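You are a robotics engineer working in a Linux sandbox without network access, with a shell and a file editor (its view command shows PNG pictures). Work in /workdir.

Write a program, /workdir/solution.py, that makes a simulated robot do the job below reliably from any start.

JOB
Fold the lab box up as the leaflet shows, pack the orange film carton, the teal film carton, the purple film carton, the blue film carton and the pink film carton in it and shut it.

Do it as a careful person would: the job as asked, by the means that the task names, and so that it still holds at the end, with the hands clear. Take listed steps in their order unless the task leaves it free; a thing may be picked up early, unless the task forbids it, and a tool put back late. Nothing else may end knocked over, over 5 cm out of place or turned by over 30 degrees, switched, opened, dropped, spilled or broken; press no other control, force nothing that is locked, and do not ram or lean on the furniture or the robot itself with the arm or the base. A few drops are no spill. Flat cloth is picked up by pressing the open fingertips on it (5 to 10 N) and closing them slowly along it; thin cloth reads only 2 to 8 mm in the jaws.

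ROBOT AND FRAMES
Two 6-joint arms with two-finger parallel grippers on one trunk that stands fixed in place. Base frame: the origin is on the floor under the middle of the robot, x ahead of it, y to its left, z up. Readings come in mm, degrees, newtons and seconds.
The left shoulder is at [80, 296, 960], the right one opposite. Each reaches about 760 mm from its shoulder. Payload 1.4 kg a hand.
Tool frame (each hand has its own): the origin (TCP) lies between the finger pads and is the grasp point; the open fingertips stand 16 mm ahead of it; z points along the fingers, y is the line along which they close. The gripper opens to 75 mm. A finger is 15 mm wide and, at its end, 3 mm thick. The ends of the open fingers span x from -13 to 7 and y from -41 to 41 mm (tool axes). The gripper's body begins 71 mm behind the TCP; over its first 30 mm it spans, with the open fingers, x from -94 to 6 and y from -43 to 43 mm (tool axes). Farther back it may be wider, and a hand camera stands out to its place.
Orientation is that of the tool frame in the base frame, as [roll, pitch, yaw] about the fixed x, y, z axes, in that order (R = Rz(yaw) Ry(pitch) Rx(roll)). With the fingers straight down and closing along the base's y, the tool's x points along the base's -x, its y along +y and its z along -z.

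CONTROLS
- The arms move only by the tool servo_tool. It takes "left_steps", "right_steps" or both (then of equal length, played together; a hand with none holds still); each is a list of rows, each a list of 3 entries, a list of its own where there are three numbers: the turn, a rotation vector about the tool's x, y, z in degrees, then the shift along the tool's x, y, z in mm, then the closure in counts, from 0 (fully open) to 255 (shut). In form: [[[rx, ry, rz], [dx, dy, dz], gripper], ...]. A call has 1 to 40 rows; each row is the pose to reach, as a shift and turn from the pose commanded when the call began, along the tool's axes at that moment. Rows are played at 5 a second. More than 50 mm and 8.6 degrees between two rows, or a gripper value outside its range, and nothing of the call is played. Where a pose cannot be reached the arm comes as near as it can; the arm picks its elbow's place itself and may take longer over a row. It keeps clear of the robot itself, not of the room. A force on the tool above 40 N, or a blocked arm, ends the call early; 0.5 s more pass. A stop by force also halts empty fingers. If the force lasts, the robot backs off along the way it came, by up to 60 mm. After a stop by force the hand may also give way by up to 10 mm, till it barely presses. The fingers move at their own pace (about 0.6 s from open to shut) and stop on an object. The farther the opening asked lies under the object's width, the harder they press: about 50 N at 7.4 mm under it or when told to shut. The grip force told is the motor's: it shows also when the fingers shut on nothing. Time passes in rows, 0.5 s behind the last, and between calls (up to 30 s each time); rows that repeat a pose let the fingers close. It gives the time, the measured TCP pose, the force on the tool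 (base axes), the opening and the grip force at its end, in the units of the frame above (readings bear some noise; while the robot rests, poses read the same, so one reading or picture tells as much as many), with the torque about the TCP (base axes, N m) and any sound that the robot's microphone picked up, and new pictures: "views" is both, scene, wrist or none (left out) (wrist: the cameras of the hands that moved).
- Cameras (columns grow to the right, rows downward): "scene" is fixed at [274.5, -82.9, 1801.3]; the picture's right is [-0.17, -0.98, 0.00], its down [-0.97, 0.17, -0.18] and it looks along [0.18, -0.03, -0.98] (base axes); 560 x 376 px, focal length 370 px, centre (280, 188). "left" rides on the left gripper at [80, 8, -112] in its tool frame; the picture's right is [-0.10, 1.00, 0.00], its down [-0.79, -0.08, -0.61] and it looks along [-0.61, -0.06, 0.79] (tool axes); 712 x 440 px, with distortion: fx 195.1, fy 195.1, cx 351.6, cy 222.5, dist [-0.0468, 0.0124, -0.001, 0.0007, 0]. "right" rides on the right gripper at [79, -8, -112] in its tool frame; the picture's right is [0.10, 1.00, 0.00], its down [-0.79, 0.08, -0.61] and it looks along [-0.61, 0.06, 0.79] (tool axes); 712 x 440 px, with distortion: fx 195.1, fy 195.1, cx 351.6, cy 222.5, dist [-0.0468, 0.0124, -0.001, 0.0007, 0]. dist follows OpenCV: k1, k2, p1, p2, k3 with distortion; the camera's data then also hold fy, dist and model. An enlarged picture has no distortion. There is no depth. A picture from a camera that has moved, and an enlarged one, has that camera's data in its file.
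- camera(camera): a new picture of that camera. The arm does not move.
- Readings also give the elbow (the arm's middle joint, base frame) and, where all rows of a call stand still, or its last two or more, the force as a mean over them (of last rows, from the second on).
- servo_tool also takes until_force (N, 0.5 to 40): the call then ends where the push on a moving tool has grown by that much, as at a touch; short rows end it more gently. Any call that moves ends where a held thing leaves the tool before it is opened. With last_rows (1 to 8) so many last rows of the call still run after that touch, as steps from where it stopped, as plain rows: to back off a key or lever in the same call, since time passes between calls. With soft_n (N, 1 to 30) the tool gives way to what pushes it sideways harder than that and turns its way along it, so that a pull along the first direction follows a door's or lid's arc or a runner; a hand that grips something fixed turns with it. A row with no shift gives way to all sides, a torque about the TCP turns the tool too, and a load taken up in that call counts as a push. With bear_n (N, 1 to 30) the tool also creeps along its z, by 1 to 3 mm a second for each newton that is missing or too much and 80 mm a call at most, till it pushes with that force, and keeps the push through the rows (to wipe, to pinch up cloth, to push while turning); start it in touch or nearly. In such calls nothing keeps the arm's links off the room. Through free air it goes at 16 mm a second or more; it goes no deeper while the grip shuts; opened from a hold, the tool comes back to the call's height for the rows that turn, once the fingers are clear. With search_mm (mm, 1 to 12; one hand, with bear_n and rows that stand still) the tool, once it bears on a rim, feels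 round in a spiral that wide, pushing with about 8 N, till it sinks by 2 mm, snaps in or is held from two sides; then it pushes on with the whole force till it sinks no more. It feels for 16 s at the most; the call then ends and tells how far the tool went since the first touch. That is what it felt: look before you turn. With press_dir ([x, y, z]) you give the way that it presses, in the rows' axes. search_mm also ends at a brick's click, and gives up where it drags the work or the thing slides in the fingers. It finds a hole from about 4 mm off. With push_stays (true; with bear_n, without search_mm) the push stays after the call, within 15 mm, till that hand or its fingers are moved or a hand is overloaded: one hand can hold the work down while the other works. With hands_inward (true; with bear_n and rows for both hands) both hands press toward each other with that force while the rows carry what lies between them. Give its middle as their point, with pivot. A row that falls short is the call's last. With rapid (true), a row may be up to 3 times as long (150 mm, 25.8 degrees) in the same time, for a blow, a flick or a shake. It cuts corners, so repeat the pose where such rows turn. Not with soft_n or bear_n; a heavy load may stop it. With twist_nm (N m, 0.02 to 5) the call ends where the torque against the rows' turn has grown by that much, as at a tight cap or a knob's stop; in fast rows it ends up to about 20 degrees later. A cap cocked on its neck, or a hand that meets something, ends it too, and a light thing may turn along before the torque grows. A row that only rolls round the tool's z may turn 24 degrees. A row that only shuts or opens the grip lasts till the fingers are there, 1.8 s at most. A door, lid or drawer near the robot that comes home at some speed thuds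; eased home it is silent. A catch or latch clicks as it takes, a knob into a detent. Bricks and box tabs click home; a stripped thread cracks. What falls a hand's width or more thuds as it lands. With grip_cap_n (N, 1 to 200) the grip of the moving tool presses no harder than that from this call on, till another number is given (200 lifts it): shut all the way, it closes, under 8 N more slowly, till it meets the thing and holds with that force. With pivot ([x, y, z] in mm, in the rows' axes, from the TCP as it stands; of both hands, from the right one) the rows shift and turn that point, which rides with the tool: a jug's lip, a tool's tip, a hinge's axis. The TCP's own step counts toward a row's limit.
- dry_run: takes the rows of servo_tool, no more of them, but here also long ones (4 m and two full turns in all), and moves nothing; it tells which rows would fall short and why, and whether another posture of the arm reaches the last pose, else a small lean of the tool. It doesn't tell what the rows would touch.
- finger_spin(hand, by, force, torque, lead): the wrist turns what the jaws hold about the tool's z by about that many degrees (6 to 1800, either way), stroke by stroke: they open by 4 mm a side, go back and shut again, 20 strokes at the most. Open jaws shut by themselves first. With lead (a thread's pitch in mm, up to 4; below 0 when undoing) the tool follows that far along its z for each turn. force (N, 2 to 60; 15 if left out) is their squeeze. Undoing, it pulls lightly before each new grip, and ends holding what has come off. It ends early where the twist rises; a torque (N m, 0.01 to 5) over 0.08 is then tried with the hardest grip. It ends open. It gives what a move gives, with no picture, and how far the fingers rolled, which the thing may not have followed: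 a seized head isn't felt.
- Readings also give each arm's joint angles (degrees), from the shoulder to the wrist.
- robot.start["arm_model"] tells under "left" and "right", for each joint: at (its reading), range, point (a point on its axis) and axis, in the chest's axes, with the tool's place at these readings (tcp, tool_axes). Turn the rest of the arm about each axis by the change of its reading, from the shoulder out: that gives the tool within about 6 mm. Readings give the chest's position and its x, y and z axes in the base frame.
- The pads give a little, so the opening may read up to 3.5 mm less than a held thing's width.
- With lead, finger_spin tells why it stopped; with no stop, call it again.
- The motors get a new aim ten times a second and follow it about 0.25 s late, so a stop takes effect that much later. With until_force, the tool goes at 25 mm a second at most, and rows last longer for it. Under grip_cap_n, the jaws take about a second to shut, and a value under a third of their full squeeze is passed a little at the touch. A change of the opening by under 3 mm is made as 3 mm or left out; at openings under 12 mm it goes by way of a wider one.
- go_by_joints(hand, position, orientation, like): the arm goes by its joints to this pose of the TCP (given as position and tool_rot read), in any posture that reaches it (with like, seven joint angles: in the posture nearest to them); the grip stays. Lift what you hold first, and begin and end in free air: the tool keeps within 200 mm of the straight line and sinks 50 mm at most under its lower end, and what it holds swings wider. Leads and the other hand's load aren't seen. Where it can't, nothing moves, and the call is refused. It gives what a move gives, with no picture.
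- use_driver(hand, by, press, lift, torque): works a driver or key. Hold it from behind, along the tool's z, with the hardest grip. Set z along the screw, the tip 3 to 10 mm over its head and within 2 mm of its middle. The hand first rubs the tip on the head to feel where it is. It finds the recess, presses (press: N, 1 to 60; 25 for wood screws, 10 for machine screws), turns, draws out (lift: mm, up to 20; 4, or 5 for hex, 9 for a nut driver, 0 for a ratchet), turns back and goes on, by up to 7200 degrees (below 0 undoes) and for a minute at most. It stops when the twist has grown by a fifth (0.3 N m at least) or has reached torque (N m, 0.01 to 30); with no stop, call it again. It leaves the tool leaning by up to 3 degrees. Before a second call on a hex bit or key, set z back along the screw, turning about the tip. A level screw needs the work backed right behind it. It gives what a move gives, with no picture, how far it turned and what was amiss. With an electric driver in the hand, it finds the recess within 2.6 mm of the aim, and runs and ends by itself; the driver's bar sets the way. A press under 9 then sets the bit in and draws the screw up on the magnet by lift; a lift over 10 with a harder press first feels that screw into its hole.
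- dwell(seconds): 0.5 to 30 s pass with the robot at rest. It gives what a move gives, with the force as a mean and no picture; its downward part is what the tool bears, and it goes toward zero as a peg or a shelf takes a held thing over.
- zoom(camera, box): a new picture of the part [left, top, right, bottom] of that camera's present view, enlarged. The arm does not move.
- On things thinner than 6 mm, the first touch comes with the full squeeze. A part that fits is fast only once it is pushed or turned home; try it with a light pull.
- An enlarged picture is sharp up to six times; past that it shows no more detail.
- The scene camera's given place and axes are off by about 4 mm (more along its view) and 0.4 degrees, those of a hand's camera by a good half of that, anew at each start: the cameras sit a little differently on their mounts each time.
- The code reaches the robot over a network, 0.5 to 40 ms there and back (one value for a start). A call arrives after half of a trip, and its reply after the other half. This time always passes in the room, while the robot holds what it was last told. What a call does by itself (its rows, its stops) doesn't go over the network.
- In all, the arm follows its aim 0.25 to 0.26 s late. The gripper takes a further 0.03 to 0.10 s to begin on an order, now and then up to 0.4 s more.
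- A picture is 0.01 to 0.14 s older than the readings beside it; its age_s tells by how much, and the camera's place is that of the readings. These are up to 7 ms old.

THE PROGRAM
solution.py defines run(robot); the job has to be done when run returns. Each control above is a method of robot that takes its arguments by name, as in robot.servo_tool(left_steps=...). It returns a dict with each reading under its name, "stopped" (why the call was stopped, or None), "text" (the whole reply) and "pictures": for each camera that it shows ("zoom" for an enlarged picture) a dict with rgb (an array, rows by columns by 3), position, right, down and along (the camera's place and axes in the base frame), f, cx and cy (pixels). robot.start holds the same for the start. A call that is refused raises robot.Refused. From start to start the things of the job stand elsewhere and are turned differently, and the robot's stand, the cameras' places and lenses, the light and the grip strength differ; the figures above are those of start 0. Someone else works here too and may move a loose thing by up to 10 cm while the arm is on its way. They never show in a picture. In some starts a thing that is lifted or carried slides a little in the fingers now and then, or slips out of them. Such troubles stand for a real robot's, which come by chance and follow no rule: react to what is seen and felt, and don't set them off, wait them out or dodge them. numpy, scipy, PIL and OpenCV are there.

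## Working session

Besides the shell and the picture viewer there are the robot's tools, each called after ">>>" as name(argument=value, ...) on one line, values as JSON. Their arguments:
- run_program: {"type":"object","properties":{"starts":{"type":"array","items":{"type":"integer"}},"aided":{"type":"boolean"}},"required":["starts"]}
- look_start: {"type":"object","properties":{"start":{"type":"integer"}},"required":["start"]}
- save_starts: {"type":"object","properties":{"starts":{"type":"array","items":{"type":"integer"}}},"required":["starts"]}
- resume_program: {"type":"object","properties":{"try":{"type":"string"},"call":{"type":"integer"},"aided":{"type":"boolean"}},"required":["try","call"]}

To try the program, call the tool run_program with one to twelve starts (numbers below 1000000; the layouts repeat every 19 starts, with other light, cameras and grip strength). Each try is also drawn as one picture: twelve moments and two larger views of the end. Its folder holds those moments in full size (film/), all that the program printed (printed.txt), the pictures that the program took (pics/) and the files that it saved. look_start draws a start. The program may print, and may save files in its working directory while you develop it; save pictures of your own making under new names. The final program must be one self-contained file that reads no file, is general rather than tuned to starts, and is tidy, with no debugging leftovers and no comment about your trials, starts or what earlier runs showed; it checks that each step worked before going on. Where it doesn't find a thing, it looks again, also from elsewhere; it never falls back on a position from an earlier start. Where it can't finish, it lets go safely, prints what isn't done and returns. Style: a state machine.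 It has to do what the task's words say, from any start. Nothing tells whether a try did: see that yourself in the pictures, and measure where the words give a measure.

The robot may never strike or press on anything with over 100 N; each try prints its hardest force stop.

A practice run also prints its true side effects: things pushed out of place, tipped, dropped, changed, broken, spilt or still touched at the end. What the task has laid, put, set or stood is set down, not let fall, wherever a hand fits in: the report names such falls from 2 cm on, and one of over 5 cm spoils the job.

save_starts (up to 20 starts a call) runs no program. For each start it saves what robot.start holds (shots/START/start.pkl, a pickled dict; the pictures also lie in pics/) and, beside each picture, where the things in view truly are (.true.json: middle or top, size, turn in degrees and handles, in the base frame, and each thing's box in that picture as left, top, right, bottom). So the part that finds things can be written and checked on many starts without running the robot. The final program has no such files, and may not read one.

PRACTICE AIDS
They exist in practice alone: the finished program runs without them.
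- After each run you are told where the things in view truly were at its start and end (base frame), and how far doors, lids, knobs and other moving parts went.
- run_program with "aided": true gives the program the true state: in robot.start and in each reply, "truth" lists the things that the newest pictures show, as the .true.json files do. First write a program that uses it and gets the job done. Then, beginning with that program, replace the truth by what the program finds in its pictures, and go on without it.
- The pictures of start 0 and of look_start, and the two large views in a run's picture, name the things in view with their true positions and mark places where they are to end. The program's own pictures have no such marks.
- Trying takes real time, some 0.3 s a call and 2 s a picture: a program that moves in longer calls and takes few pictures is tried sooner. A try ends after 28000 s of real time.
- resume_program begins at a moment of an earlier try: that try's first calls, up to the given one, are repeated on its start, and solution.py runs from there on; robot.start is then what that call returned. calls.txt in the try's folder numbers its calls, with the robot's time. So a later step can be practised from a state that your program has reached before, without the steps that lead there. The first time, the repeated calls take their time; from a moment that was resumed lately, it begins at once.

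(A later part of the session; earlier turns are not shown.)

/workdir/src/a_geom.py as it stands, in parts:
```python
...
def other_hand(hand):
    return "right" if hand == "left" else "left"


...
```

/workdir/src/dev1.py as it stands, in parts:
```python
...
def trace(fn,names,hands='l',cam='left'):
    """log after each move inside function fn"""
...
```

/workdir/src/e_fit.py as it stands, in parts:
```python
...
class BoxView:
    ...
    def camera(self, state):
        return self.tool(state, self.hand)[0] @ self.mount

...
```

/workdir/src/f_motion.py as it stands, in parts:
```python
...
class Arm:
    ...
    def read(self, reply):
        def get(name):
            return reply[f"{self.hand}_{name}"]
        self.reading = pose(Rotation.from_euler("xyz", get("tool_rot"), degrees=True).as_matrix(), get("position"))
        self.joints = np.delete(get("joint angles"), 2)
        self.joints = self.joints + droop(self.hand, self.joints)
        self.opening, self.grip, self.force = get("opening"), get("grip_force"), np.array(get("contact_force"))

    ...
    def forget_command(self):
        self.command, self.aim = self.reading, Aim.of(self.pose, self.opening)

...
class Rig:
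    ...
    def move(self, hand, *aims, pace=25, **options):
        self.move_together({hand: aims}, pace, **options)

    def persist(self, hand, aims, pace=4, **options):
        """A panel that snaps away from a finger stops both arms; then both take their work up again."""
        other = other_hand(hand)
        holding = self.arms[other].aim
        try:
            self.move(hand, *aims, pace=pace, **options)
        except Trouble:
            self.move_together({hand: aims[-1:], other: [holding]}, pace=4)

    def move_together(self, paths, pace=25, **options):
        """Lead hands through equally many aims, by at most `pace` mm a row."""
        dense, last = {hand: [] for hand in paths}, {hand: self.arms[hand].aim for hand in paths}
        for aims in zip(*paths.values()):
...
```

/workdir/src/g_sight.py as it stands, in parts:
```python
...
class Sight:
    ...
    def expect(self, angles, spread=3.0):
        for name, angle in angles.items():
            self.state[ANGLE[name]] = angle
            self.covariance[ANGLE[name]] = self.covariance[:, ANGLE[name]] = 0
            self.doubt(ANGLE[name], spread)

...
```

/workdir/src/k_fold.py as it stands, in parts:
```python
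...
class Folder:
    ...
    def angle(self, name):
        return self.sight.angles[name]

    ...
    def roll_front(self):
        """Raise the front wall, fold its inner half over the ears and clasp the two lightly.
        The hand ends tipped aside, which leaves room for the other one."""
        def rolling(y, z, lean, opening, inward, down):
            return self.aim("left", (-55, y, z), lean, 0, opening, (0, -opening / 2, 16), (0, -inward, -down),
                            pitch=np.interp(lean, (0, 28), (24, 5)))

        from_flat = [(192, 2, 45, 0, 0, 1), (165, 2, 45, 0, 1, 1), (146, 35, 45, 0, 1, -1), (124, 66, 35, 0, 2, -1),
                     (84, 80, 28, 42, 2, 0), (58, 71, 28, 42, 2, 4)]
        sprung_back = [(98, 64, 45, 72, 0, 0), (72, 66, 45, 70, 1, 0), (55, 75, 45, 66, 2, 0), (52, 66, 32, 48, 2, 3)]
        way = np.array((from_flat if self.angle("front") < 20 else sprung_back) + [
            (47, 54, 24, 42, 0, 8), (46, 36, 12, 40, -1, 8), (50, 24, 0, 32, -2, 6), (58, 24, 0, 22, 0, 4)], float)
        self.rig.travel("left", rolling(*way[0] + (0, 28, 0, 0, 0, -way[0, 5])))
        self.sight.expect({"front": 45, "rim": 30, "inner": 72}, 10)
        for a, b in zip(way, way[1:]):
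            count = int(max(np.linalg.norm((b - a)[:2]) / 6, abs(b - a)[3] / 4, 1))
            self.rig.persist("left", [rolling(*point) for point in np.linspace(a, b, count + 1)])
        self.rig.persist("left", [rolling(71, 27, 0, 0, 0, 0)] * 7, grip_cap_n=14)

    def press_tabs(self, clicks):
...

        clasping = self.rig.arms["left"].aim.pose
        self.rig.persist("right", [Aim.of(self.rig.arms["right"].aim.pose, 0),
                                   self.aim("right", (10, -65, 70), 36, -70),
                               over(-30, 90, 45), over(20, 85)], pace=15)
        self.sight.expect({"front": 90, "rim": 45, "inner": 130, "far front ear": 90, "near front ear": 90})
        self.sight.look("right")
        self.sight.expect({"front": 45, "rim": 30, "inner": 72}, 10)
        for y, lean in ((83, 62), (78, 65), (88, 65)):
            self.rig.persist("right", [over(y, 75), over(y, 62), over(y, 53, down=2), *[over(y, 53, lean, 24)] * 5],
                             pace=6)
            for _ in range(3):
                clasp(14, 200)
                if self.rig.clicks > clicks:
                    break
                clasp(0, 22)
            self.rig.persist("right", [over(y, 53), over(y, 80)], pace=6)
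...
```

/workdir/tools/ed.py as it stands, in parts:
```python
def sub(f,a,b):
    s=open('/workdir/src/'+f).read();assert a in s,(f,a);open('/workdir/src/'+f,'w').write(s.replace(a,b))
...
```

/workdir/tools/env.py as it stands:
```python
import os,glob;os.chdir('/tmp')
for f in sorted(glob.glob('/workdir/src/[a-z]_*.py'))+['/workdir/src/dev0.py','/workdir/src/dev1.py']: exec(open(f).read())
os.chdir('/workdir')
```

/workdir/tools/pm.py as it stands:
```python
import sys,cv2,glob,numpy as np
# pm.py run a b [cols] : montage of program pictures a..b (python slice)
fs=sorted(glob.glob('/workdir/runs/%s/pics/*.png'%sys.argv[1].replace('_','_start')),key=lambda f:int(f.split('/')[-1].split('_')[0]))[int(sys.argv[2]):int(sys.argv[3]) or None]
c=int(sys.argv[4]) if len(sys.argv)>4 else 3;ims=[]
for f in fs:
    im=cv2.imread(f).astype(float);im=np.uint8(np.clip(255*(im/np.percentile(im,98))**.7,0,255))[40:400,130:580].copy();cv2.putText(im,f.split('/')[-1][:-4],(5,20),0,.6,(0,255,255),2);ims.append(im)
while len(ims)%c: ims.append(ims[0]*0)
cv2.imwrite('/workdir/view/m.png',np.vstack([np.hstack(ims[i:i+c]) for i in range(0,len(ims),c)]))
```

View /workdir/view/m.png

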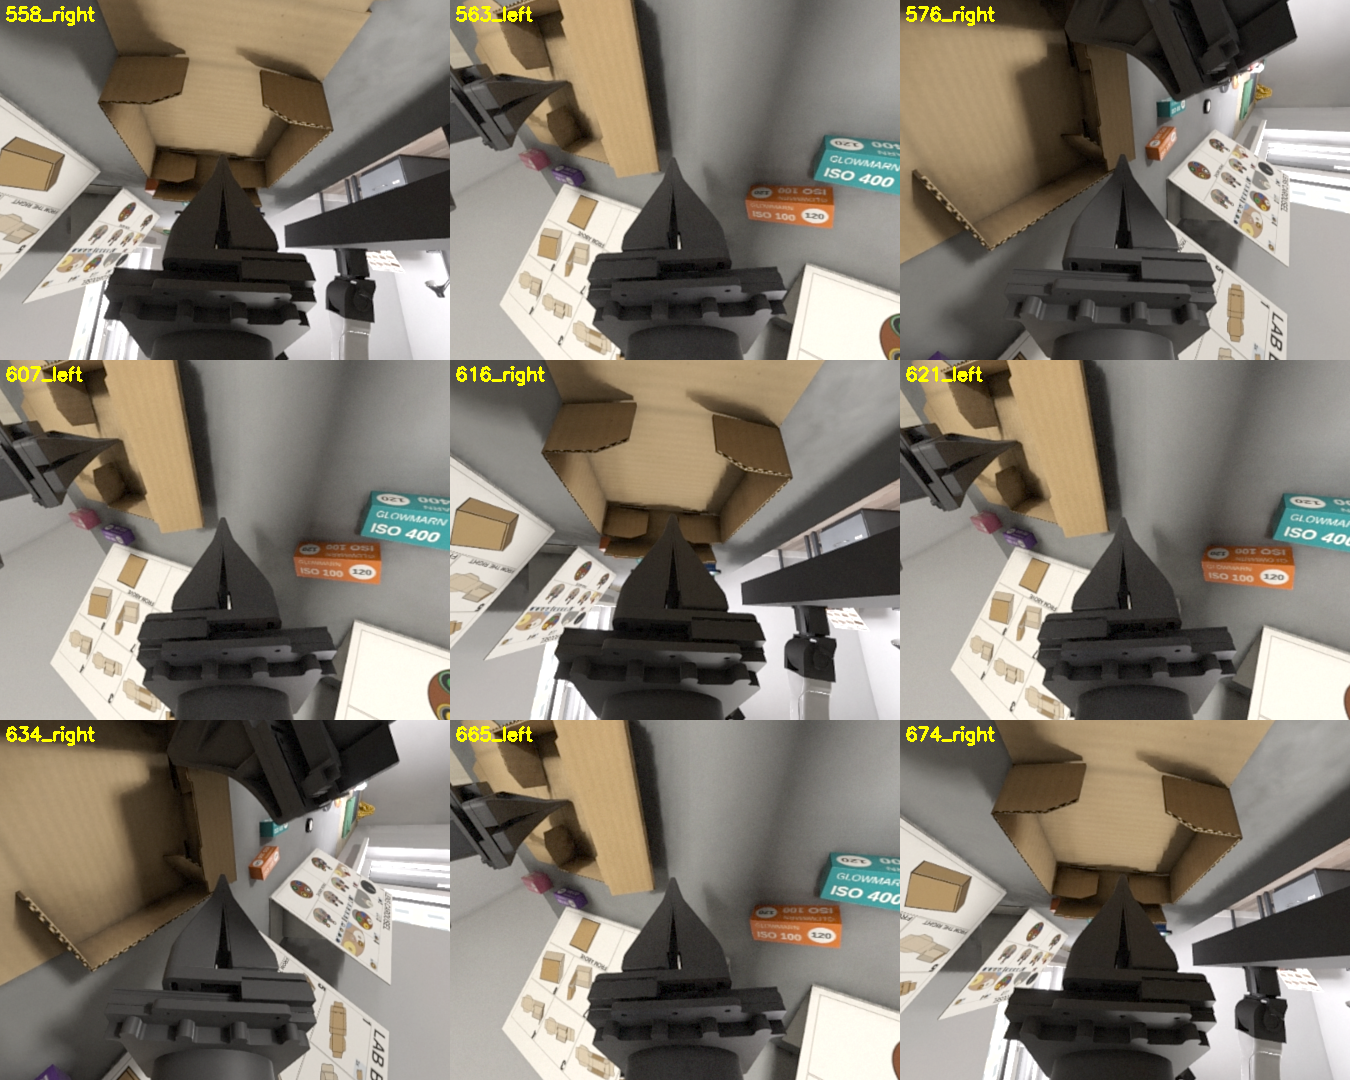

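```bash
cd /workdir && ls runs/116_start105/pics/*.png | sed 's/.*\///' | sort -n | tail -20 | tr '\n' ' '; python3 - <<'E'
import cv2,numpy as np,glob
ims=[]
fs=sorted(glob.glob('/workdir/runs/116_start105/pics/*right.png'),key=lambda f:int(f.split('/')[-1].split('_')[0]))
print([f.split('/')[-1] for f in fs[-9:]])
for f in [fs[-7],fs[-5],fs[-3],fs[-1]]:
    im=cv2.imread(f).astype(float)[60:230,250:400];im=np.uint8(np.clip(255*(im/np.percentile(im,90))**.6,0,255));im=cv2.resize(im,None,fx=3,fy=3,interpolation=cv2.INTER_CUBIC);cv2.putText(im,f.split('/')[-1][:-4],(5,20),0,.6,(0,255,255),2);ims.append(im)
cv2.imwrite('view/m.png',np.vstack([np.hstack(ims[:2]),np.hstack(ims[2:])]))
E
```

```text
473_right.png 483_left.png 492_left.png 498_left.png 505_left.png 508_left.png 521_left.png 536_left.png 558_right.png 563_left.png 576_right.png 607_left.png 616_right.png 621_left.png 634_right.png 665_left.png 674_right.png 679_left.png 692_right.png 723_left.png ['458_right.png', '466_right.png', '473_right.png', '558_right.png', '576_right.png', '616_right.png', '634_right.png', '674_right.png', '692_right.png']
```

View /workdir/view/m.png

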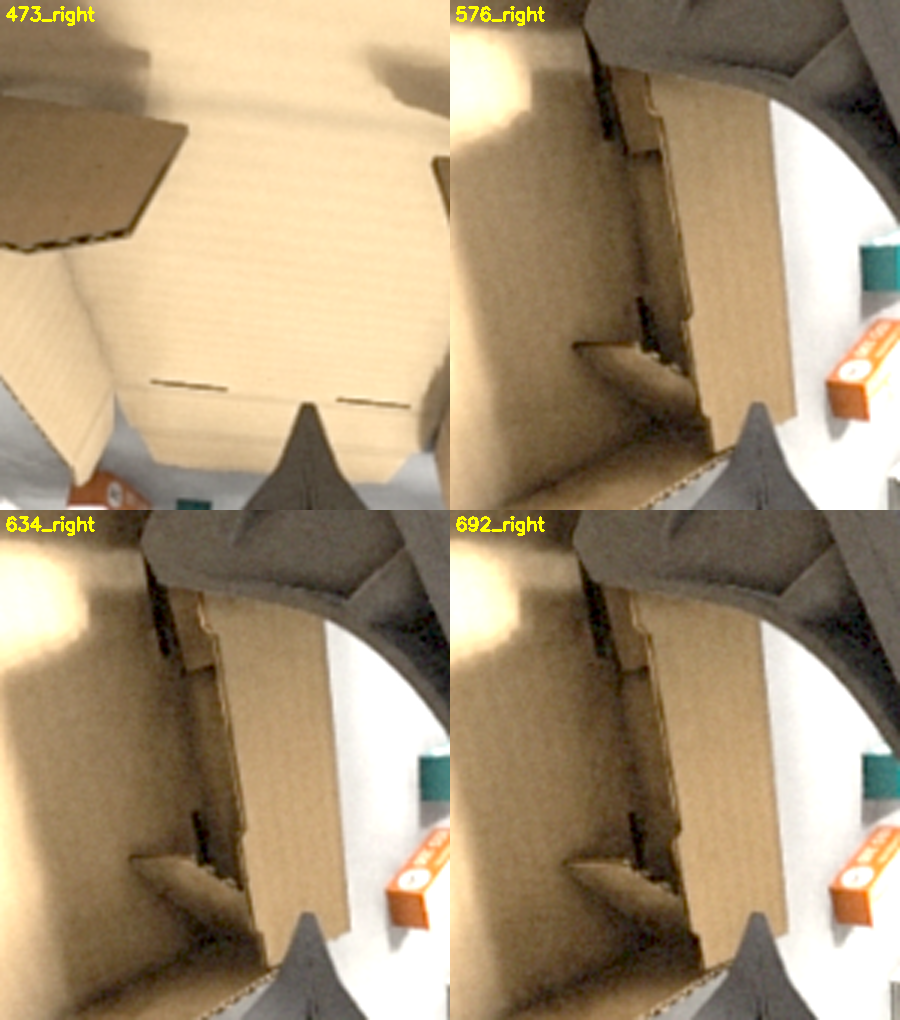

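```bash
cd /workdir && sed -n 440,503p runs/116_start105/calls.txt | awk '{printf "%s:%s:%s ",$1,$2,substr($4,1,3)}'; cat runs/116_start105/printed.txt | tail; python3 tools/pm.py 116_105 -18 -12; cat tools/replay.py | head -30; cat tools/cf.py
```

```text
440:886.0:cam 441:892.9:ser 442:893.6:go_ 443:897.5:ser 444:904.0:ser 445:904.8:go_ 446:904.8:cam 447:911.7:ser 448:912.4:go_ 449:916.4:ser 450:923.1:ser 451:923.8:go_ 452:923.8:cam 453:927.5:ser 454:928.2:go_ 455:928.2:cam 456:930.7:ser 457:931.4:go_ 458:934.3:ser 459:936.3:ser 460:939.9:ser 461:943.4:dwe 462:945.5:ser 463:953.0:dwe 464:954.3:ser 465:956.0:ser 466:958.7:ser 467:959.4:go_ 468:959.4:cam 469:962.2:ser 470:962.9:go_ 471:965.8:ser 472:967.3:ser 473:968.2:ser 474:972.5:ser 475:976.0:dwe 476:978.8:ser 477:987.3:dwe 478:988.6:ser 479:990.7:ser 480:993.4:ser 481:994.1:go_ 482:994.1:cam 483:997.1:ser 484:997.9:go_ 485:1001.4:ser 486:1004.6:ser 487:1007.7:ser 488:1010.4:ser 489:1013.0:ser 490:1014.9:ser 491:1017.4:ser 492:1019.7:ser 493:1022.0:ser 494:1023.0:ser 495:1024.3:ser 496:1028.0:ser 497:1028.7:go_ 498:1030.0:ser 499:1034.6:ser 500:1035.3:go_ 501:1039.0:ser 502:1039.7:go_ 503:1039.7:cam Not done: 'roll front wall' and all that follows it, because the tabs do not hold.
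# replay.py 'code' run... : re-run the filter on recorded looks
import os;os.environ['OMP_NUM_THREADS']=os.environ['OPENBLAS_NUM_THREADS']='1'
exec(open('/workdir/tools/env.py').read())
import types,multiprocessing
cv2.setNumThreads(1);NS=types.SimpleNamespace;SHOW=5
exec(sys.argv[1])
def one(r):
    fs=sorted(glob.glob('runs/%s/look_*.pkl'%r.replace('_','_start')),key=lambda f:int(f.split('_')[-1][:-4]));s=None;E=[];A=[];bad=[];out={};t0=time.time();G=[];stale=[]
    for f in fs:
        n=int(f.split('_')[-1][:-4]);d=pickle.load(open(f,'rb'));p=loadpic(d['p'])
        rig=NS(arms={h:NS(joints=q,opening=o,mount=d['mount']) for h,(q,o) in d['postures'].items()},picture=lambda h:p)
        if s is None: s=Sight(rig);prev=d['prior']
        s.rig=rig;s.postures=dict(d['old'])
        if 'survey' not in d['where'] and hasattr(s,'settle_errors') and not hasattr(s,'_x'): s.settle_errors();s._x=1
        if not np.allclose(prev[PLACE],d['prior'][PLACE]) and not np.allclose(last[PLACE],d['prior'][PLACE]): s.state[PLACE]=d['prior'][PLACE]
        for k,i in ANGLE.items():
            if prev[i]!=d['prior'][i] and d['prior'][i]==round(d['prior'][i]): s.expect({k:d['prior'][i]},d['cov'][i,i]**.5)
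        a,k=d['args'];a=list(a);loose=(a[0] if a else 0) or {}
        if loose: a[0]={m:(min(lo,max(d['ang'][m]-12,-45 if 'ear' in m else -3)),max(hi,d['ang'][m]+3)) if m in d['seen'] else (lo,hi) for m,(lo,hi) in loose.items()}
        ok=s.look(d['hand'],*a,**k);prev=d['state'];last=d['prior'];v,st=s.last;out[n]=st;G.append(v.agreement(st)[0])
        t=d['things']['lab box'];D=inverse(on_table(*t['centre'][:2],t['yaw']-180))@on_table(*st[PLACE]);e=np.r_[D[:2,3],yaw_of(D)]
        if 'survey' in d['where']: continue
        E.append(e)
        if not ok: bad.append((99,'%d:NO'%n))
        if abs(e).max()>4.5: bad.append((abs(e).max()*1.3,'%d:%s'%(n,e.round().astype(int))))
        for m in d['seen']:
            x=st[ANGLE[m]]-d['ang'][m]
            if m in loose:
                A.append(x)
                if abs(x)>5: bad.append((abs(x),'%d:%s %.0f/%.0f'%(n,ab(m),st[ANGLE[m]],d['ang'][m])))
exec(open('/workdir/tools/env.py').read())
# cf.py cleanrun devrun@call 'loose dict' pics... : fit pictures of a clean run with the arm errors of a dev run
import json,types
R=types.SimpleNamespace(start={},Refused=Exception)
r,c=sys.argv[2].replace('_','_start').split('@');ims=[]
for n in sys.argv[4:]:
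    restore('runs/%s/st_%s.pkl'%(r,c),R)
    f=glob.glob('runs/%s/pics/%s_*.png'%(sys.argv[1].replace('_','_start'),n))[0];h=f.split('_')[-1][:-4];d=json.load(open(f[:-3]+'json'));d['rgb']=cv2.imread(f)[...,::-1]
    p=Picture(d);st=pickle.load(open('shots/0/start.pkl','rb'));a=JOB.rig.arms[h]
    l=sorted(glob.glob('runs/%s/look_*.pkl'%r),key=lambda f:int(f.split('_')[-1][:-4]));m=next(x['mount'] for x in (pickle.load(open(k,'rb')) for k in l) if x['hand']==h)
    q=joints_for(h,p.place@inverse(m))[0];a.joints=q+droop(h,q);a.opening=0;JOB.rig.picture=lambda h:p
    loose=eval(sys.argv[3]);s=JOB.sight;s.look(h,loose,10);v,state=s.last
    print(n,h,'%.2f %d'%v.agreement(state),state[PLACE].round(),{k:round(state[ANGLE[k]]) for k in loose});ims.append(overlay(v,state,1.5)[30:450,195:800,::-1])
cv2.imwrite('view/m.png',np.hstack(ims[:3]))
```

View /workdir/view/m.png

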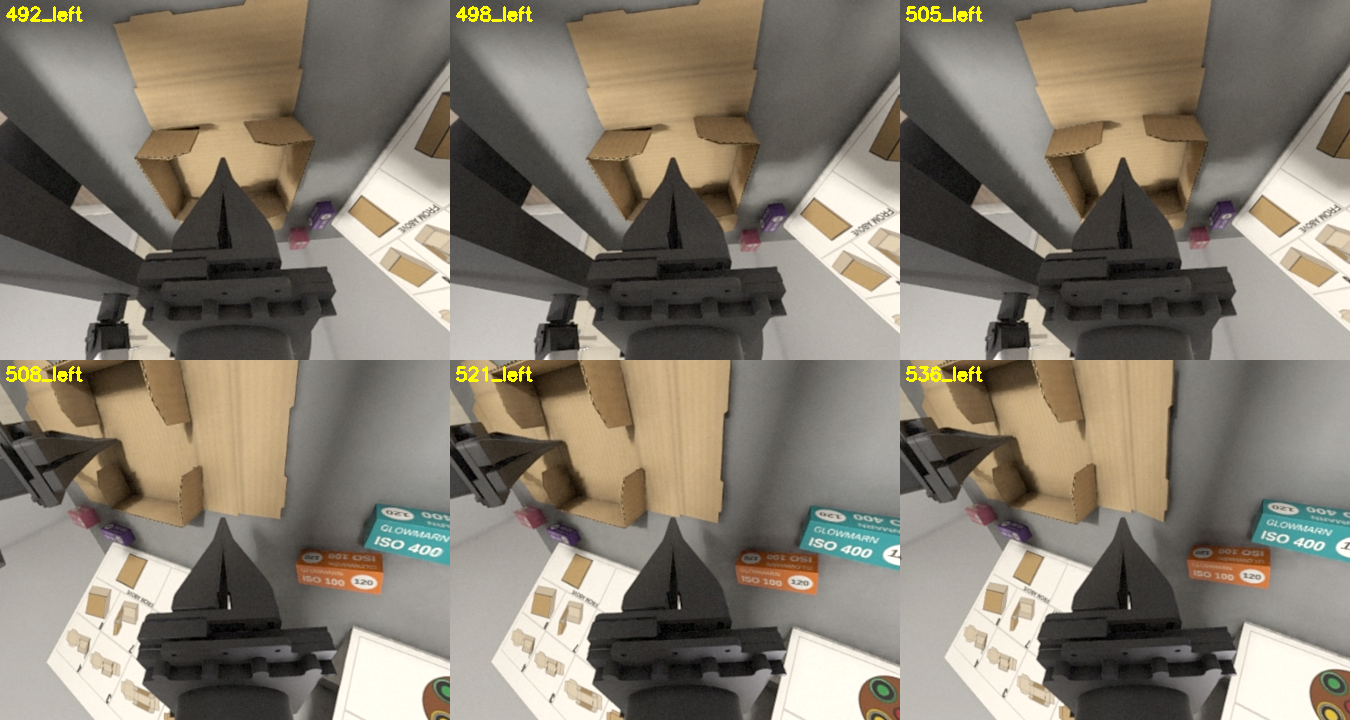

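```bash
cd /workdir && cat solution.py; cp solution.py view/truthprinter.py
```

```text
def run(robot):
    th={}
    for c in ('left','right','scene'):
        for t in robot.camera(camera=c)['truth']: th[t['name']]=t
    print({n[8:]:round(t['now']) for n,t in th.items() if 'now' in t},[(n[:4],t['centre']) for n,t in th.items() if 'carton' in n])
```

>>> resume_program(try="116_start105", call=489, aided=true)

```text
start 105: the program ran to its end; ended at 1013 s after 3 calls; force stops 0; side effects: lab box is still touched; lab box inner is still touched; picture: runs/120_start105/film.png
truly, at the start (base frame, mm): lab box middle [353.0, 98.0, 741.0], turned 151.0 degrees; orange film carton middle [599.0, 272.0, 754.0], turned -149.0 degrees; lab box inside top [352.0, 96.0, 743.0], turned 151.0 degrees; teal film carton middle [549.0, 80.0, 754.0], turned 125.0 degrees; purple film carton middle [490.0, -67.0, 754.0], turned 142.0 degrees; blue film carton middle [481.0, -166.0, 758.0], turned 169.0 degrees; pink film carton middle [554.0, -253.0, 758.0], turned 166.0 degrees; lab box left lid wing middle [341.0, -123.0, 741.0], turned to 0.0 degrees (shut 90.0, open 0.0); lab box left back ear middle [397.0, -41.0, 741.0], turned to 0.0 degrees (shut 90.0, open 0.0); lab box lid middle [259.0, -74.0, 741.0], turned to 0.0 degrees (shut 90.0, open 0.0); lab box lid flap middle [215.0, -154.0, 741.0], turned to 0.0 degrees (shut 90.0, open 0.0); lab box right back ear middle [212.0, 61.0, 741.0], turned to 0.0 degrees (shut 90.0, open 0.0); lab box right side middle [261.0, 149.0, 741.0], turned to 0.0 degrees (shut 90.0, open 0.0); lab box back wall middle [305.0, 9.0, 741.0], turned to -0.0 degrees (shut 90.0, open 0.0); lab box right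 lid wing middle [174.0, -31.0, 741.0], turned to 0.0 degrees (shut 90.0, open 0.0); lab box left side middle [446.0, 47.0, 741.0], turned to -0.0 degrees (shut 90.0, open 0.0)
truly, at the end (base frame, mm): lab box middle [389.0, 38.0, 741.0], turned 180.0 degrees; orange film carton middle [507.0, 282.0, 754.0], turned 104.0 degrees; teal film carton middle [448.0, 331.0, 754.0], turned 89.0 degrees; purple film carton middle [570.0, -135.0, 754.0], turned 90.0 degrees; blue film carton middle [280.0, 392.0, 758.0], turned 179.0 degrees; pink film carton middle [545.0, -247.0, 758.0], turned 90.0 degrees; lab box back wall middle [389.0, -63.0, 742.0], turned to 0.0 degrees (shut 90.0, open 0.0); lab box right front ear middle [335.0, 111.0, 767.0], turned to 90.1 degrees (shut 90.0, open 0.0); lab box right back ear middle [332.0, -39.0, 767.0], turned to 82.9 degrees (shut 90.0, open 0.0); lab box wall top middle [389.0, 113.0, 793.0], turned to 10.8 degrees (shut 90.0, open 0.0); lab box inner wall middle [389.0, 94.0, 811.0], turned to 38.7 degrees (shut 90.0, open 0.0); lab box left back ear middle [446.0, -40.0, 768.0], turned to 81.1 degrees (shut 90.0, open 0.0); lab box front wall middle [389.0, 114.0, 766.0], turned to 90.5 degrees (shut 90.0, open 0.0); lab box right side middle [306.0, 38.0, 766.0], turned to 86.2 degrees (shut 90.0, open 0.0); lab box left side middle [473.0, 37.0, 766.0], turned to 83.7 degrees (shut 90.0, open 0.0); lab box left front ear middle [444.0, 110.0, 769.0], turned to 90.7 degrees (shut 90.0, open 0.0)
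truly, parts that move: lab box left lid wing turns from 90 (shut) to 0 (open) degrees: 0 at the start, 0 to 0.1 on the way, 0.1 at the end; lab box left back ear turns from 90 (shut) to 0 (open) degrees: 0 at the start, -27.9 to 137.1 on the way, 81.1 at the end; lab box lid turns from 90 (shut) to 0 (open) degrees: 0 at the start, 0 to 0 on the way, -0 at the end; lab box lid flap turns from 90 (shut) to 0 (open) degrees: 0 at the start, 0 to 0 on the way, 0 at the end; lab box right back ear turns from 90 (shut) to 0 (open) degrees: 0 at the start, -27.6 to 140 on the way, 82.9 at the end; lab box right side turns from 90 (shut) to 0 (open) degrees: 0 at the start, 0 to 146 on the way, 86.2 at the end; lab box back wall turns from 90 (shut) to 0 (open) degrees: -0 at the start, -0 to 0.1 on the way, 0 at the end; lab box right lid wing turns from 90 (shut) to 0 (open) degrees: 0 at the start, 0 to 0.1 on the way, 0.1 at the end
{'back wall': 0, 'right front ear': 90, 'right back ear': 83, 'wall top': 11, 'inner wall': 39, 'left back ear': 81, 'front wall': 90, 'right side': 86, 'left side': 84, 'left front ear': 91, 'lid': 0} [('oran', [507.0, 282.0, 754.0]), ('teal', [448.0, 331.0, 754.0]), ('purp', [570.0, -135.0, 754.0]), ('blue', [280.0, 392.0, 758.0]), ('pink', [545.0, -247.0, 758.0])]
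```

```bash
cd /workdir && cat > solution.py <<'E'
def run(robot):
    th={}
    print(robot.start['text'][:10], {k:robot.start[k] for k in ('left_position','left_tool_rot','left_contact_force','left_opening','stopped')})
    for c in ('left','right','scene'):
        for t in robot.camera(camera=c)['truth']: th[t['name']]=t
    print({n[8:]:round(t['now']) for n,t in th.items() if 'now' in t})
E
cp solution.py view/truthprinter.py
```

```text
(no output)
```

>>> resume_program(try="116_start105", call=492, aided=true)

```text
start 105: the program ran to its end; ended at 1020 s after 3 calls; force stops 0; side effects: lab box is still touched; lab box inner is still touched; picture: runs/121_start105/film.png
truly, at the start (base frame, mm): lab box middle [353.0, 98.0, 741.0], turned 151.0 degrees; orange film carton middle [599.0, 272.0, 754.0], turned -149.0 degrees; lab box inside top [352.0, 96.0, 743.0], turned 151.0 degrees; teal film carton middle [549.0, 80.0, 754.0], turned 125.0 degrees; purple film carton middle [490.0, -67.0, 754.0], turned 142.0 degrees; blue film carton middle [481.0, -166.0, 758.0], turned 169.0 degrees; pink film carton middle [554.0, -253.0, 758.0], turned 166.0 degrees; lab box left lid wing middle [341.0, -123.0, 741.0], turned to 0.0 degrees (shut 90.0, open 0.0); lab box left back ear middle [397.0, -41.0, 741.0], turned to 0.0 degrees (shut 90.0, open 0.0); lab box lid middle [259.0, -74.0, 741.0], turned to 0.0 degrees (shut 90.0, open 0.0); lab box lid flap middle [215.0, -154.0, 741.0], turned to 0.0 degrees (shut 90.0, open 0.0); lab box right back ear middle [212.0, 61.0, 741.0], turned to 0.0 degrees (shut 90.0, open 0.0); lab box right side middle [261.0, 149.0, 741.0], turned to 0.0 degrees (shut 90.0, open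 0.0); lab box back wall middle [305.0, 9.0, 741.0], turned to -0.0 degrees (shut 90.0, open 0.0); lab box right lid wing middle [174.0, -31.0, 741.0], turned to 0.0 degrees (shut 90.0, open 0.0); lab box left side middle [446.0, 47.0, 741.0], turned to -0.0 degrees (shut 90.0, open 0.0)
truly, at the end (base frame, mm): lab box middle [389.0, 38.0, 741.0], turned 180.0 degrees; orange film carton middle [507.0, 282.0, 754.0], turned 104.0 degrees; lab box inside top [389.0, 36.0, 743.0], turned 180.0 degrees; teal film carton middle [448.0, 331.0, 754.0], turned 89.0 degrees; purple film carton middle [570.0, -135.0, 754.0], turned 90.0 degrees; blue film carton middle [280.0, 392.0, 758.0], turned 179.0 degrees; pink film carton middle [545.0, -247.0, 758.0], turned 90.0 degrees; lab box right front ear middle [336.0, 111.0, 767.0], turned to 89.7 degrees (shut 90.0, open 0.0); lab box back wall middle [389.0, -63.0, 742.0], turned to 0.0 degrees (shut 90.0, open 0.0); lab box right back ear middle [332.0, -38.0, 767.0], turned to 82.9 degrees (shut 90.0, open 0.0); lab box inner wall middle [389.0, 98.0, 777.0], turned to 125.2 degrees (shut 90.0, open 0.0); lab box left back ear middle [445.0, -40.0, 767.0], turned to 81.1 degrees (shut 90.0, open 0.0); lab box right side middle [306.0, 38.0, 766.0], turned to 86.2 degrees (shut 90.0, open 0.0); lab box front wall middle [389.0, 114.0, 766.0], turned to 90.1 degrees (shut 90.0, open 0.0); lab box wall top middle [389.0, 113.0, 793.0], turned to 18.7 degrees (shut 90.0, open 0.0); lab box left side middle [472.0, 37.0, 766.0], turned to 85.7 degrees (shut 90.0, open 0.0)
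truly, parts that move: lab box left lid wing turns from 90 (shut) to 0 (open) degrees: 0 at the start, 0 to 0 on the way, 0 at the end; lab box left back ear turns from 90 (shut) to 0 (open) degrees: 0 at the start, 0 to 81.1 on the way, 81.1 at the end; lab box lid turns from 90 (shut) to 0 (open) degrees: 0 at the start, 0 to 0 on the way, 0 at the end; lab box lid flap turns from 90 (shut) to 0 (open) degrees: 0 at the start, 0 to 0 on the way, 0 at the end; lab box right back ear turns from 90 (shut) to 0 (open) degrees: 0 at the start, 0 to 82.9 on the way, 82.9 at the end; lab box right side turns from 90 (shut) to 0 (open) degrees: 0 at the start, 0 to 86.2 on the way, 86.2 at the end; lab box back wall turns from 90 (shut) to 0 (open) degrees: -0 at the start, -0 to -0 on the way, 0 at the end; lab box right lid wing turns from 90 (shut) to 0 (open) degrees: 0 at the start, 0 to 0 on the way, 0 at the end
time_s: 10 {'left_position': [327.2, 111.8, 770.6], 'left_tool_rot': [-179.5, 19.8, -177.8], 'left_contact_force': [-0.3, -1.2, 5.5], 'left_opening': 32.2, 'stopped': None}
{'right front ear': 90, 'back wall': 0, 'right back ear': 83, 'inner wall': 125, 'left back ear': 81, 'right side': 86, 'front wall': 90, 'wall top': 19, 'left side': 86}
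```

>>> resume_program(try="116_start105", call=494, aided=true)

```text
start 105: the program ran to its end; ended at 1023 s after 3 calls; force stops 0; side effects: lab box is still touched; lab box front is still touched; lab box inner is still touched; picture: runs/122_start105/film.png
truly, at the start (base frame, mm): lab box middle [353.0, 98.0, 741.0], turned 151.0 degrees; orange film carton middle [599.0, 272.0, 754.0], turned -149.0 degrees; lab box inside top [352.0, 96.0, 743.0], turned 151.0 degrees; teal film carton middle [549.0, 80.0, 754.0], turned 125.0 degrees; purple film carton middle [490.0, -67.0, 754.0], turned 142.0 degrees; blue film carton middle [481.0, -166.0, 758.0], turned 169.0 degrees; pink film carton middle [554.0, -253.0, 758.0], turned 166.0 degrees; lab box left lid wing middle [341.0, -123.0, 741.0], turned to 0.0 degrees (shut 90.0, open 0.0); lab box left back ear middle [397.0, -41.0, 741.0], turned to 0.0 degrees (shut 90.0, open 0.0); lab box lid middle [259.0, -74.0, 741.0], turned to 0.0 degrees (shut 90.0, open 0.0); lab box lid flap middle [215.0, -154.0, 741.0], turned to 0.0 degrees (shut 90.0, open 0.0); lab box right back ear middle [212.0, 61.0, 741.0], turned to 0.0 degrees (shut 90.0, open 0.0); lab box right side middle [261.0, 149.0, 741.0], turned to 0.0 degrees (shut 90.0, open 0.0); lab box back wall middle [305.0, 9.0, 741.0], turned to -0.0 degrees (shut 90.0, open 0.0); lab box right lid wing middle [174.0, -31.0, 741.0], turned to 0.0 degrees (shut 90.0, open 0.0); lab box left side middle [446.0, 47.0, 741.0], turned to -0.0 degrees (shut 90.0, open 0.0)
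truly, at the end (base frame, mm): lab box middle [389.0, 38.0, 741.0], turned 180.0 degrees; orange film carton middle [507.0, 282.0, 754.0], turned 104.0 degrees; lab box inside top [389.0, 36.0, 743.0], turned 180.0 degrees; teal film carton middle [448.0, 331.0, 754.0], turned 89.0 degrees; purple film carton middle [570.0, -135.0, 754.0], turned 90.0 degrees; blue film carton middle [280.0, 392.0, 758.0], turned 179.0 degrees; pink film carton middle [545.0, -247.0, 758.0], turned 90.0 degrees; lab box right front ear middle [336.0, 112.0, 767.0], turned to 89.7 degrees (shut 90.0, open 0.0); lab box back wall middle [389.0, -63.0, 742.0], turned to 0.0 degrees (shut 90.0, open 0.0); lab box right back ear middle [333.0, -38.0, 767.0], turned to 82.9 degrees (shut 90.0, open 0.0); lab box inner wall middle [390.0, 101.0, 773.0], turned to 122.8 degrees (shut 90.0, open 0.0); lab box left back ear middle [445.0, -40.0, 767.0], turned to 81.1 degrees (shut 90.0, open 0.0); lab box front wall middle [390.0, 115.0, 766.0], turned to 90.2 degrees (shut 90.0, open 0.0); lab box wall top middle [390.0, 112.0, 792.0], turned to 34.3 degrees (shut 90.0, open 0.0); lab box right side middle [306.0, 38.0, 766.0], turned to 87.0 degrees (shut 90.0, open 0.0); lab box left side middle [472.0, 38.0, 766.0], turned to 86.9 degrees (shut 90.0, open 0.0)
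truly, parts that move: lab box left lid wing turns from 90 (shut) to 0 (open) degrees: 0 at the start, 0 to 0 on the way, 0 at the end; lab box left back ear turns from 90 (shut) to 0 (open) degrees: 0 at the start, 0 to 81.1 on the way, 81.1 at the end; lab box lid turns from 90 (shut) to 0 (open) degrees: 0 at the start, 0 to 0 on the way, 0 at the end; lab box lid flap turns from 90 (shut) to 0 (open) degrees: 0 at the start, 0 to 0 on the way, 0 at the end; lab box right back ear turns from 90 (shut) to 0 (open) degrees: 0 at the start, 0 to 82.9 on the way, 82.9 at the end; lab box right side turns from 90 (shut) to 0 (open) degrees: 0 at the start, 0 to 87 on the way, 87 at the end; lab box back wall turns from 90 (shut) to 0 (open) degrees: -0 at the start, -0 to -0 on the way, 0 at the end; lab box right lid wing turns from 90 (shut) to 0 (open) degrees: 0 at the start, 0 to 0 on the way, 0 at the end
time_s: 10 {'left_position': [327.1, 114.4, 770.6], 'left_tool_rot': [-179.1, 19.4, -177.0], 'left_contact_force': [-0.9, 0.9, 2.1], 'left_opening': 22.0, 'stopped': 'stopped in row 1 (left hand): the held thing left the tool; the commanded pose is now the measured one'}
{'right front ear': 90, 'back wall': 0, 'right back ear': 83, 'inner wall': 123, 'left back ear': 81, 'front wall': 90, 'wall top': 34, 'right side': 87, 'left side': 87}
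```

>>> resume_program(try="116_start105", call=495, aided=true)

```text
start 105: the program ran to its end; ended at 1024 s after 3 calls; force stops 0; side effects: lab box is still touched; lab box front is still touched; lab box inner is still touched; picture: runs/123_start105/film.png
truly, at the start (base frame, mm): lab box middle [353.0, 98.0, 741.0], turned 151.0 degrees; orange film carton middle [599.0, 272.0, 754.0], turned -149.0 degrees; lab box inside top [352.0, 96.0, 743.0], turned 151.0 degrees; teal film carton middle [549.0, 80.0, 754.0], turned 125.0 degrees; purple film carton middle [490.0, -67.0, 754.0], turned 142.0 degrees; blue film carton middle [481.0, -166.0, 758.0], turned 169.0 degrees; pink film carton middle [554.0, -253.0, 758.0], turned 166.0 degrees; lab box left lid wing middle [341.0, -123.0, 741.0], turned to 0.0 degrees (shut 90.0, open 0.0); lab box left back ear middle [397.0, -41.0, 741.0], turned to 0.0 degrees (shut 90.0, open 0.0); lab box lid middle [259.0, -74.0, 741.0], turned to 0.0 degrees (shut 90.0, open 0.0); lab box lid flap middle [215.0, -154.0, 741.0], turned to 0.0 degrees (shut 90.0, open 0.0); lab box right back ear middle [212.0, 61.0, 741.0], turned to 0.0 degrees (shut 90.0, open 0.0); lab box right side middle [261.0, 149.0, 741.0], turned to 0.0 degrees (shut 90.0, open 0.0); lab box back wall middle [305.0, 9.0, 741.0], turned to -0.0 degrees (shut 90.0, open 0.0); lab box right lid wing middle [174.0, -31.0, 741.0], turned to 0.0 degrees (shut 90.0, open 0.0); lab box left side middle [446.0, 47.0, 741.0], turned to -0.0 degrees (shut 90.0, open 0.0)
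truly, at the end (base frame, mm): lab box middle [389.0, 38.0, 742.0], turned 180.0 degrees; orange film carton middle [507.0, 282.0, 754.0], turned 104.0 degrees; lab box inside top [389.0, 36.0, 743.0], turned 180.0 degrees; teal film carton middle [448.0, 331.0, 754.0], turned 89.0 degrees; purple film carton middle [570.0, -135.0, 754.0], turned 90.0 degrees; blue film carton middle [280.0, 392.0, 758.0], turned 179.0 degrees; pink film carton middle [545.0, -247.0, 758.0], turned 90.0 degrees; lab box right front ear middle [336.0, 112.0, 768.0], turned to 89.7 degrees (shut 90.0, open 0.0); lab box back wall middle [389.0, -63.0, 741.0], turned to 0.2 degrees (shut 90.0, open 0.0); lab box right back ear middle [333.0, -38.0, 767.0], turned to 82.9 degrees (shut 90.0, open 0.0); lab box inner wall middle [390.0, 101.0, 774.0], turned to 123.2 degrees (shut 90.0, open 0.0); lab box left back ear middle [445.0, -40.0, 767.0], turned to 81.1 degrees (shut 90.0, open 0.0); lab box front wall middle [390.0, 115.0, 766.0], turned to 90.2 degrees (shut 90.0, open 0.0); lab box wall top middle [390.0, 112.0, 793.0], turned to 33.4 degrees (shut 90.0, open 0.0); lab box right side middle [306.0, 39.0, 766.0], turned to 87.0 degrees (shut 90.0, open 0.0); lab box left side middle [472.0, 38.0, 766.0], turned to 86.9 degrees (shut 90.0, open 0.0)
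truly, parts that move: lab box left lid wing turns from 90 (shut) to 0 (open) degrees: 0 at the start, 0 to 0 on the way, 0 at the end; lab box left back ear turns from 90 (shut) to 0 (open) degrees: 0 at the start, 0 to 81.1 on the way, 81.1 at the end; lab box lid turns from 90 (shut) to 0 (open) degrees: 0 at the start, 0 to 0 on the way, 0 at the end; lab box lid flap turns from 90 (shut) to 0 (open) degrees: 0 at the start, 0 to 0 on the way, 0 at the end; lab box right back ear turns from 90 (shut) to 0 (open) degrees: 0 at the start, 0 to 82.9 on the way, 82.9 at the end; lab box right side turns from 90 (shut) to 0 (open) degrees: 0 at the start, 0 to 87 on the way, 87 at the end; lab box back wall turns from 90 (shut) to 0 (open) degrees: -0 at the start, -0 to 0.2 on the way, 0.2 at the end; lab box right lid wing turns from 90 (shut) to 0 (open) degrees: 0 at the start, 0 to 0 on the way, 0 at the end
time_s: 10 {'left_position': [327.3, 113.9, 771.4], 'left_tool_rot': [-179.2, 19.3, -177.1], 'left_contact_force': [-1.5, 1.4, -2.4], 'left_opening': 22.1, 'stopped': None}
{'right front ear': 90, 'back wall': 0, 'right back ear': 83, 'inner wall': 123, 'left back ear': 81, 'front wall': 90, 'wall top': 33, 'right side': 87, 'left side': 87}
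```

```bash
cd /workdir && grep -h "TEXT.*stopped" runs/1[01]*/log.txt runs/09*/log.txt 2>/dev/null | sed -E 's/ *TEXT [0-9]+ //; s/row [0-9]+/row/; s/[0-9.]+ N/N/g' | sort | uniq -c | sort -rn | cut -c1-220 | head -30; for d in runs/114* runs/117*; do echo -n "$d: "; grep -E "^# roll_front|click|^# square" $d/log.txt | awk '{printf "%s %s %s | ",$1,$2,$3}'; echo; done
```

```text
     40 stopped in row (right hand): the held thing left the tool; CPM crease_lid>lift>stroke
     21 stopped in row (left hand): the held thing left the tool; CPM fold_sides>lift>stroke
     15 stopped in row (left hand): the held thing left the tool; CPM lift_sides>lift>stroke
     13 stopped in row (left hand): the held thing left the tool; CPM roll_front_wall>roll_front>persist
      7 stopped in row (left hand): the force on the tool passed its limit at N (the readings are from after the stop); CPM lift_sides>lift>stroke
      7 stopped in row (left hand): the arm was blocked (arm near the robot's body); CPM lift_sides>lift>stroke>travel
      6 stopped in row (left hand): the force on the tool passed its limit at N (the readings are from after the stop); CPM fold_sides>lift>stroke
      4 stopped in row (left hand): the arm was blocked (arm near the robot's body); CPM fold_sides>lift>stroke>travel
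      2 stopped in row (right hand): the held thing left the tool; CPM go>crease_lid>lift>stroke
      2 stopped in row (right hand): the held thing left the tool; CPM clear_space>pick
      2 stopped in row (left hand): the held thing left the tool; CPM roll_front_wall>press_tabs>persist
      2 stopped in row (left hand): the held thing left the tool; CPM roll_front_wall>press_tabs>clasp>persist
      2 stopped in row (left hand): the held thing left the tool; CPM pack>pack>pick
      2 stopped in row (left hand): the held thing left the tool; CPM go>roll_front_wall>roll_front>persist
      2 stopped in row (left hand): the arm was blocked (hand on something outside); CPM roll_front_wall>press_tabs>persist
      1 stopped in row (right hand): the held thing left the tool; CPM pack>lay_down>travel
      1 stopped in row (right hand): the held thing left the tool; CPM go>crease_lid>lift>stroke>persist
      1 stopped in row (right hand): the held thing left the tool; CPM go>clear_space>pick
      1 stopped in row (right hand): the held thing left the tool; CPM clear_space>lay_down>travel
      1 stopped in row (right hand): the force on the tool passed its limit at N (the readings are from after the stop); CPM roll_front_wall>roll_front>persist
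      1 stopped in row (right hand): the force on the tool passed its limit at N (the readings are from after the stop); CPM roll_front_wall>press_tabs>persist
      1 stopped in row (right hand): the arm was blocked; CPM go
      1 stopped in row (left hand): the held thing left the tool; CPM withdraw>unload>lay_down>travel
      1 stopped in row (left hand): the held thing left the tool; CPM go>roll_front_wall>press_tabs>persist
      1 stopped in row (left hand): the held thing left the tool; CPM clear_space>pick
      1 stopped in row (left hand): the held thing left the tool; CPM clear_space>lay_down>put>settle
      1 stopped in row (left hand): the force on the tool passed its limit at N (the readings are from after the stop); CPM clear_space>lay_down>put>set_jaws
      1 stopped in row (left hand): the arm was blocked (arm near the other arm); CPM roll_front_wall>press_tabs>persist
      1 stopped (left hand): the force on the tool passed its limit at N (the readings are from after the stop); CPM fold_sides>lift>stroke>wait
runs/114_start1: # roll_front_wall 395 | TEXT 443 heard: | # square_back_ears 450 | 
runs/114_start11: # roll_front_wall 525 | TEXT 586 heard: | # square_back_ears 593 | 
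runs/114_start12: # roll_front_wall 394 | TEXT 450 heard: | # square_back_ears 458 | 
runs/114_start14: # roll_front_wall 363 | TEXT 425 heard: | # square_back_ears 432 | 
runs/114_start15: # roll_front_wall 359 | TEXT 423 heard: | # square_back_ears 430 | 
runs/114_start17: # roll_front_wall 387 | TEXT 437 heard: | # square_back_ears 444 | 
runs/114_start18: # roll_front_wall 363 | TEXT 411 heard: | # square_back_ears 418 | 
runs/114_start19: # roll_front_wall 380 | TEXT 432 heard: | # square_back_ears 439 | 
runs/117_start102: # roll_front_wall 394 | TEXT 446 heard: | # square_back_ears 453 | 
runs/117_start105: # roll_front_wall 459 | TEXT 536 heard: | # square_back_ears 543 | 
runs/117_start108: # roll_front_wall 365 | TEXT 414 heard: | # square_back_ears 421 | 
runs/117_start111: # roll_front_wall 345 | TEXT 397 heard: | # square_back_ears 405 | 
```

```bash
cd /workdir && cat > tools/clicks.py <<'E'
import glob,pickle,re,sys
for d in sorted(sum((glob.glob('/workdir/runs/%s_*'%r) for r in sys.argv[1:]),[])):
    try: t=open(d+'/log.txt').read()
    except: continue
    cl=[int(x) for x in re.findall(r'TEXT (\d+) heard: [^\n]*click',t)]
    L=sorted(int(f.split('_')[-1][:-4]) for f in glob.glob(d+'/look_*.pkl'))
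    print(d.split('/')[-1].replace('start',''),[c-max(l for l in L if l<c) for c in cl],end='; ')
E
python3 tools/clicks.py 104 105 106 107 108 109 110 111 112 113 114 117
```

```text
104_6 [7]; 105_0 []; 105_2 []; 105_4 []; 106_4 []; 107_11 []; 107_19 []; 107_2 [6]; 107_4 []; 107_7 [6]; 107_8 [4]; 108_1 []; 108_19 []; 108_2 []; 109_19 []; 110_19 []; 111_11 []; 111_19 [18]; 111_3 [11]; 111_4 [19]; 111_7 [4]; 111_8 [4]; 112_19 []; 113_10 [9]; 113_11 [2]; 113_13 [4]; 113_5 [6]; 113_6 [4]; 113_9 [2]; 114_1 [4]; 114_11 [18]; 114_12 [11]; 114_14 [18]; 114_15 [19]; 114_17 [4]; 114_18 [4]; 114_19 [6]; 117_102 [7]; 117_105 [20]; 117_108 [4]; 117_111 [9]; 
```

```bash
cd /workdir && python3 - <<'E'
exec(open('/workdir/tools/ed.py').read())
sub('f_motion.py','''        other = other_hand(hand)
        holding = self.arms[other].aim
        try:
            self.move(hand, *aims, pace=pace, **options)
        except Trouble:
            self.move_together({hand: aims[-1:], other: [holding]}, pace=4)
''','''        other = other_hand(hand)
        paths, again = {hand: aims}, {hand: aims[-1:] * 4, other: [self.arms[other].aim] * 4}
        for tries_left in range(5, -1, -1):
            try:
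                return self.move_together(paths, pace, **options)
            except Trouble as trouble:
                if not tries_left or paths is again and "left the tool" not in str(trouble):
                    raise
                paths, pace = again, 4
''')
sub('k_fold.py','for y, lean in ((83, 62), (78, 65), (88, 65)):','for y, lean in ((84, 63), (88, 65), (78, 65), (92, 65), (82, 66)):')
sub('k_fold.py','''        sprung_back = [(98, 64, 45, 72, 0, 0), (72, 66, 45, 70, 1, 0), (55, 75, 45, 66, 2, 0), (52, 66, 32, 48, 2, 3)]
''','''        z = 54 + 46 * np.sin(np.radians(self.angle("front")))   # at which the lower finger passes under the rim
        sprung_back = [(108, z, 55, 74, 0, 0), (66, z, 55, 74, 1, 0), (38, 93, 50, 74, 2, 0), (44, 76, 36, 54, 2, 2)]
''')
E
cat > src/x2.py <<'E'
def go(tag):
    for a in JOB.rig.arms.values(): a.forget_command()
    JOB.sight.expect({"front":45,"rim":30,"inner":72},10)
    trace('roll_front>',['front','rim','inner','far front ear','near front ear'])
    JOB.run(tag)
E
./mk 'STOP="square_back_ears";FROM="117_start105@459";FATAL=True;VERB=1' x2
```

```text
(no output)
```

>>> resume_program(try="116_start105", call=500, aided=true)

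```text
start 105: the program ran to its end; ended at 1110 s after 42 calls; force stops 0; side effects: lab box is still touched; picture: runs/124_start105/film.png
truly, at the start (base frame, mm): lab box middle [353.0, 98.0, 741.0], turned 151.0 degrees; orange film carton middle [599.0, 272.0, 754.0], turned -149.0 degrees; lab box inside top [352.0, 96.0, 743.0], turned 151.0 degrees; teal film carton middle [549.0, 80.0, 754.0], turned 125.0 degrees; purple film carton middle [490.0, -67.0, 754.0], turned 142.0 degrees; blue film carton middle [481.0, -166.0, 758.0], turned 169.0 degrees; pink film carton middle [554.0, -253.0, 758.0], turned 166.0 degrees; lab box left lid wing middle [341.0, -123.0, 741.0], turned to 0.0 degrees (shut 90.0, open 0.0); lab box left back ear middle [397.0, -41.0, 741.0], turned to 0.0 degrees (shut 90.0, open 0.0); lab box lid middle [259.0, -74.0, 741.0], turned to 0.0 degrees (shut 90.0, open 0.0); lab box lid flap middle [215.0, -154.0, 741.0], turned to 0.0 degrees (shut 90.0, open 0.0); lab box right back ear middle [212.0, 61.0, 741.0], turned to 0.0 degrees (shut 90.0, open 0.0); lab box right side middle [261.0, 149.0, 741.0], turned to 0.0 degrees (shut 90.0, open 0.0); lab box back wall middle [305.0, 9.0, 741.0], turned to -0.0 degrees (shut 90.0, open 0.0); lab box right lid wing middle [174.0, -31.0, 741.0], turned to 0.0 degrees (shut 90.0, open 0.0); lab box left side middle [446.0, 47.0, 741.0], turned to -0.0 degrees (shut 90.0, open 0.0)
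truly, at the end (base frame, mm): lab box middle [393.0, 40.0, 741.0], turned 177.0 degrees; orange film carton middle [507.0, 282.0, 754.0], turned 104.0 degrees; lab box inside top [393.0, 38.0, 743.0], turned 177.0 degrees; teal film carton middle [448.0, 331.0, 754.0], turned 89.0 degrees; purple film carton middle [570.0, -135.0, 754.0], turned 90.0 degrees; blue film carton middle [280.0, 392.0, 758.0], turned 179.0 degrees; pink film carton middle [545.0, -247.0, 758.0], turned 90.0 degrees; lab box back wall middle [388.0, -61.0, 742.0], turned to 0.0 degrees (shut 90.0, open 0.0); lab box right back ear middle [334.0, -34.0, 766.0], turned to 82.6 degrees (shut 90.0, open 0.0); lab box left back ear middle [444.0, -40.0, 766.0], turned to 80.8 degrees (shut 90.0, open 0.0); lab box right side middle [311.0, 44.0, 766.0], turned to 89.1 degrees (shut 90.0, open 0.0); lab box left side middle [474.0, 36.0, 766.0], turned to 89.5 degrees (shut 90.0, open 0.0); lab box wall top middle [396.0, 114.0, 790.0], turned to 85.9 degrees (shut 90.0, open 0.0); lab box left front ear middle [449.0, 111.0, 766.0], turned to 89.6 degrees (shut 90.0, open 0.0); lab box front wall middle [396.0, 117.0, 766.0], turned to 89.4 degrees (shut 90.0, open 0.0); lab box inner wall middle [396.0, 110.0, 766.0], turned to 93.2 degrees (shut 90.0, open 0.0)
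truly, parts that move: lab box left lid wing turns from 90 (shut) to 0 (open) degrees: 0 at the start, 0 to 0 on the way, 0 at the end; lab box left back ear turns from 90 (shut) to 0 (open) degrees: 0 at the start, 0 to 81.1 on the way, 80.8 at the end; lab box lid turns from 90 (shut) to 0 (open) degrees: 0 at the start, 0 to 0.1 on the way, -0 at the end; lab box lid flap turns from 90 (shut) to 0 (open) degrees: 0 at the start, 0 to 0 on the way, 0 at the end; lab box right back ear turns from 90 (shut) to 0 (open) degrees: 0 at the start, 0 to 82.9 on the way, 82.6 at the end; lab box right side turns from 90 (shut) to 0 (open) degrees: 0 at the start, 0 to 90.7 on the way, 89.1 at the end; lab box back wall turns from 90 (shut) to 0 (open) degrees: -0 at the start, -0.1 to 1.1 on the way, 0 at the end; lab box right lid wing turns from 90 (shut) to 0 (open) degrees: 0 at the start, 0 to 0.1 on the way, 0.1 at the end
```

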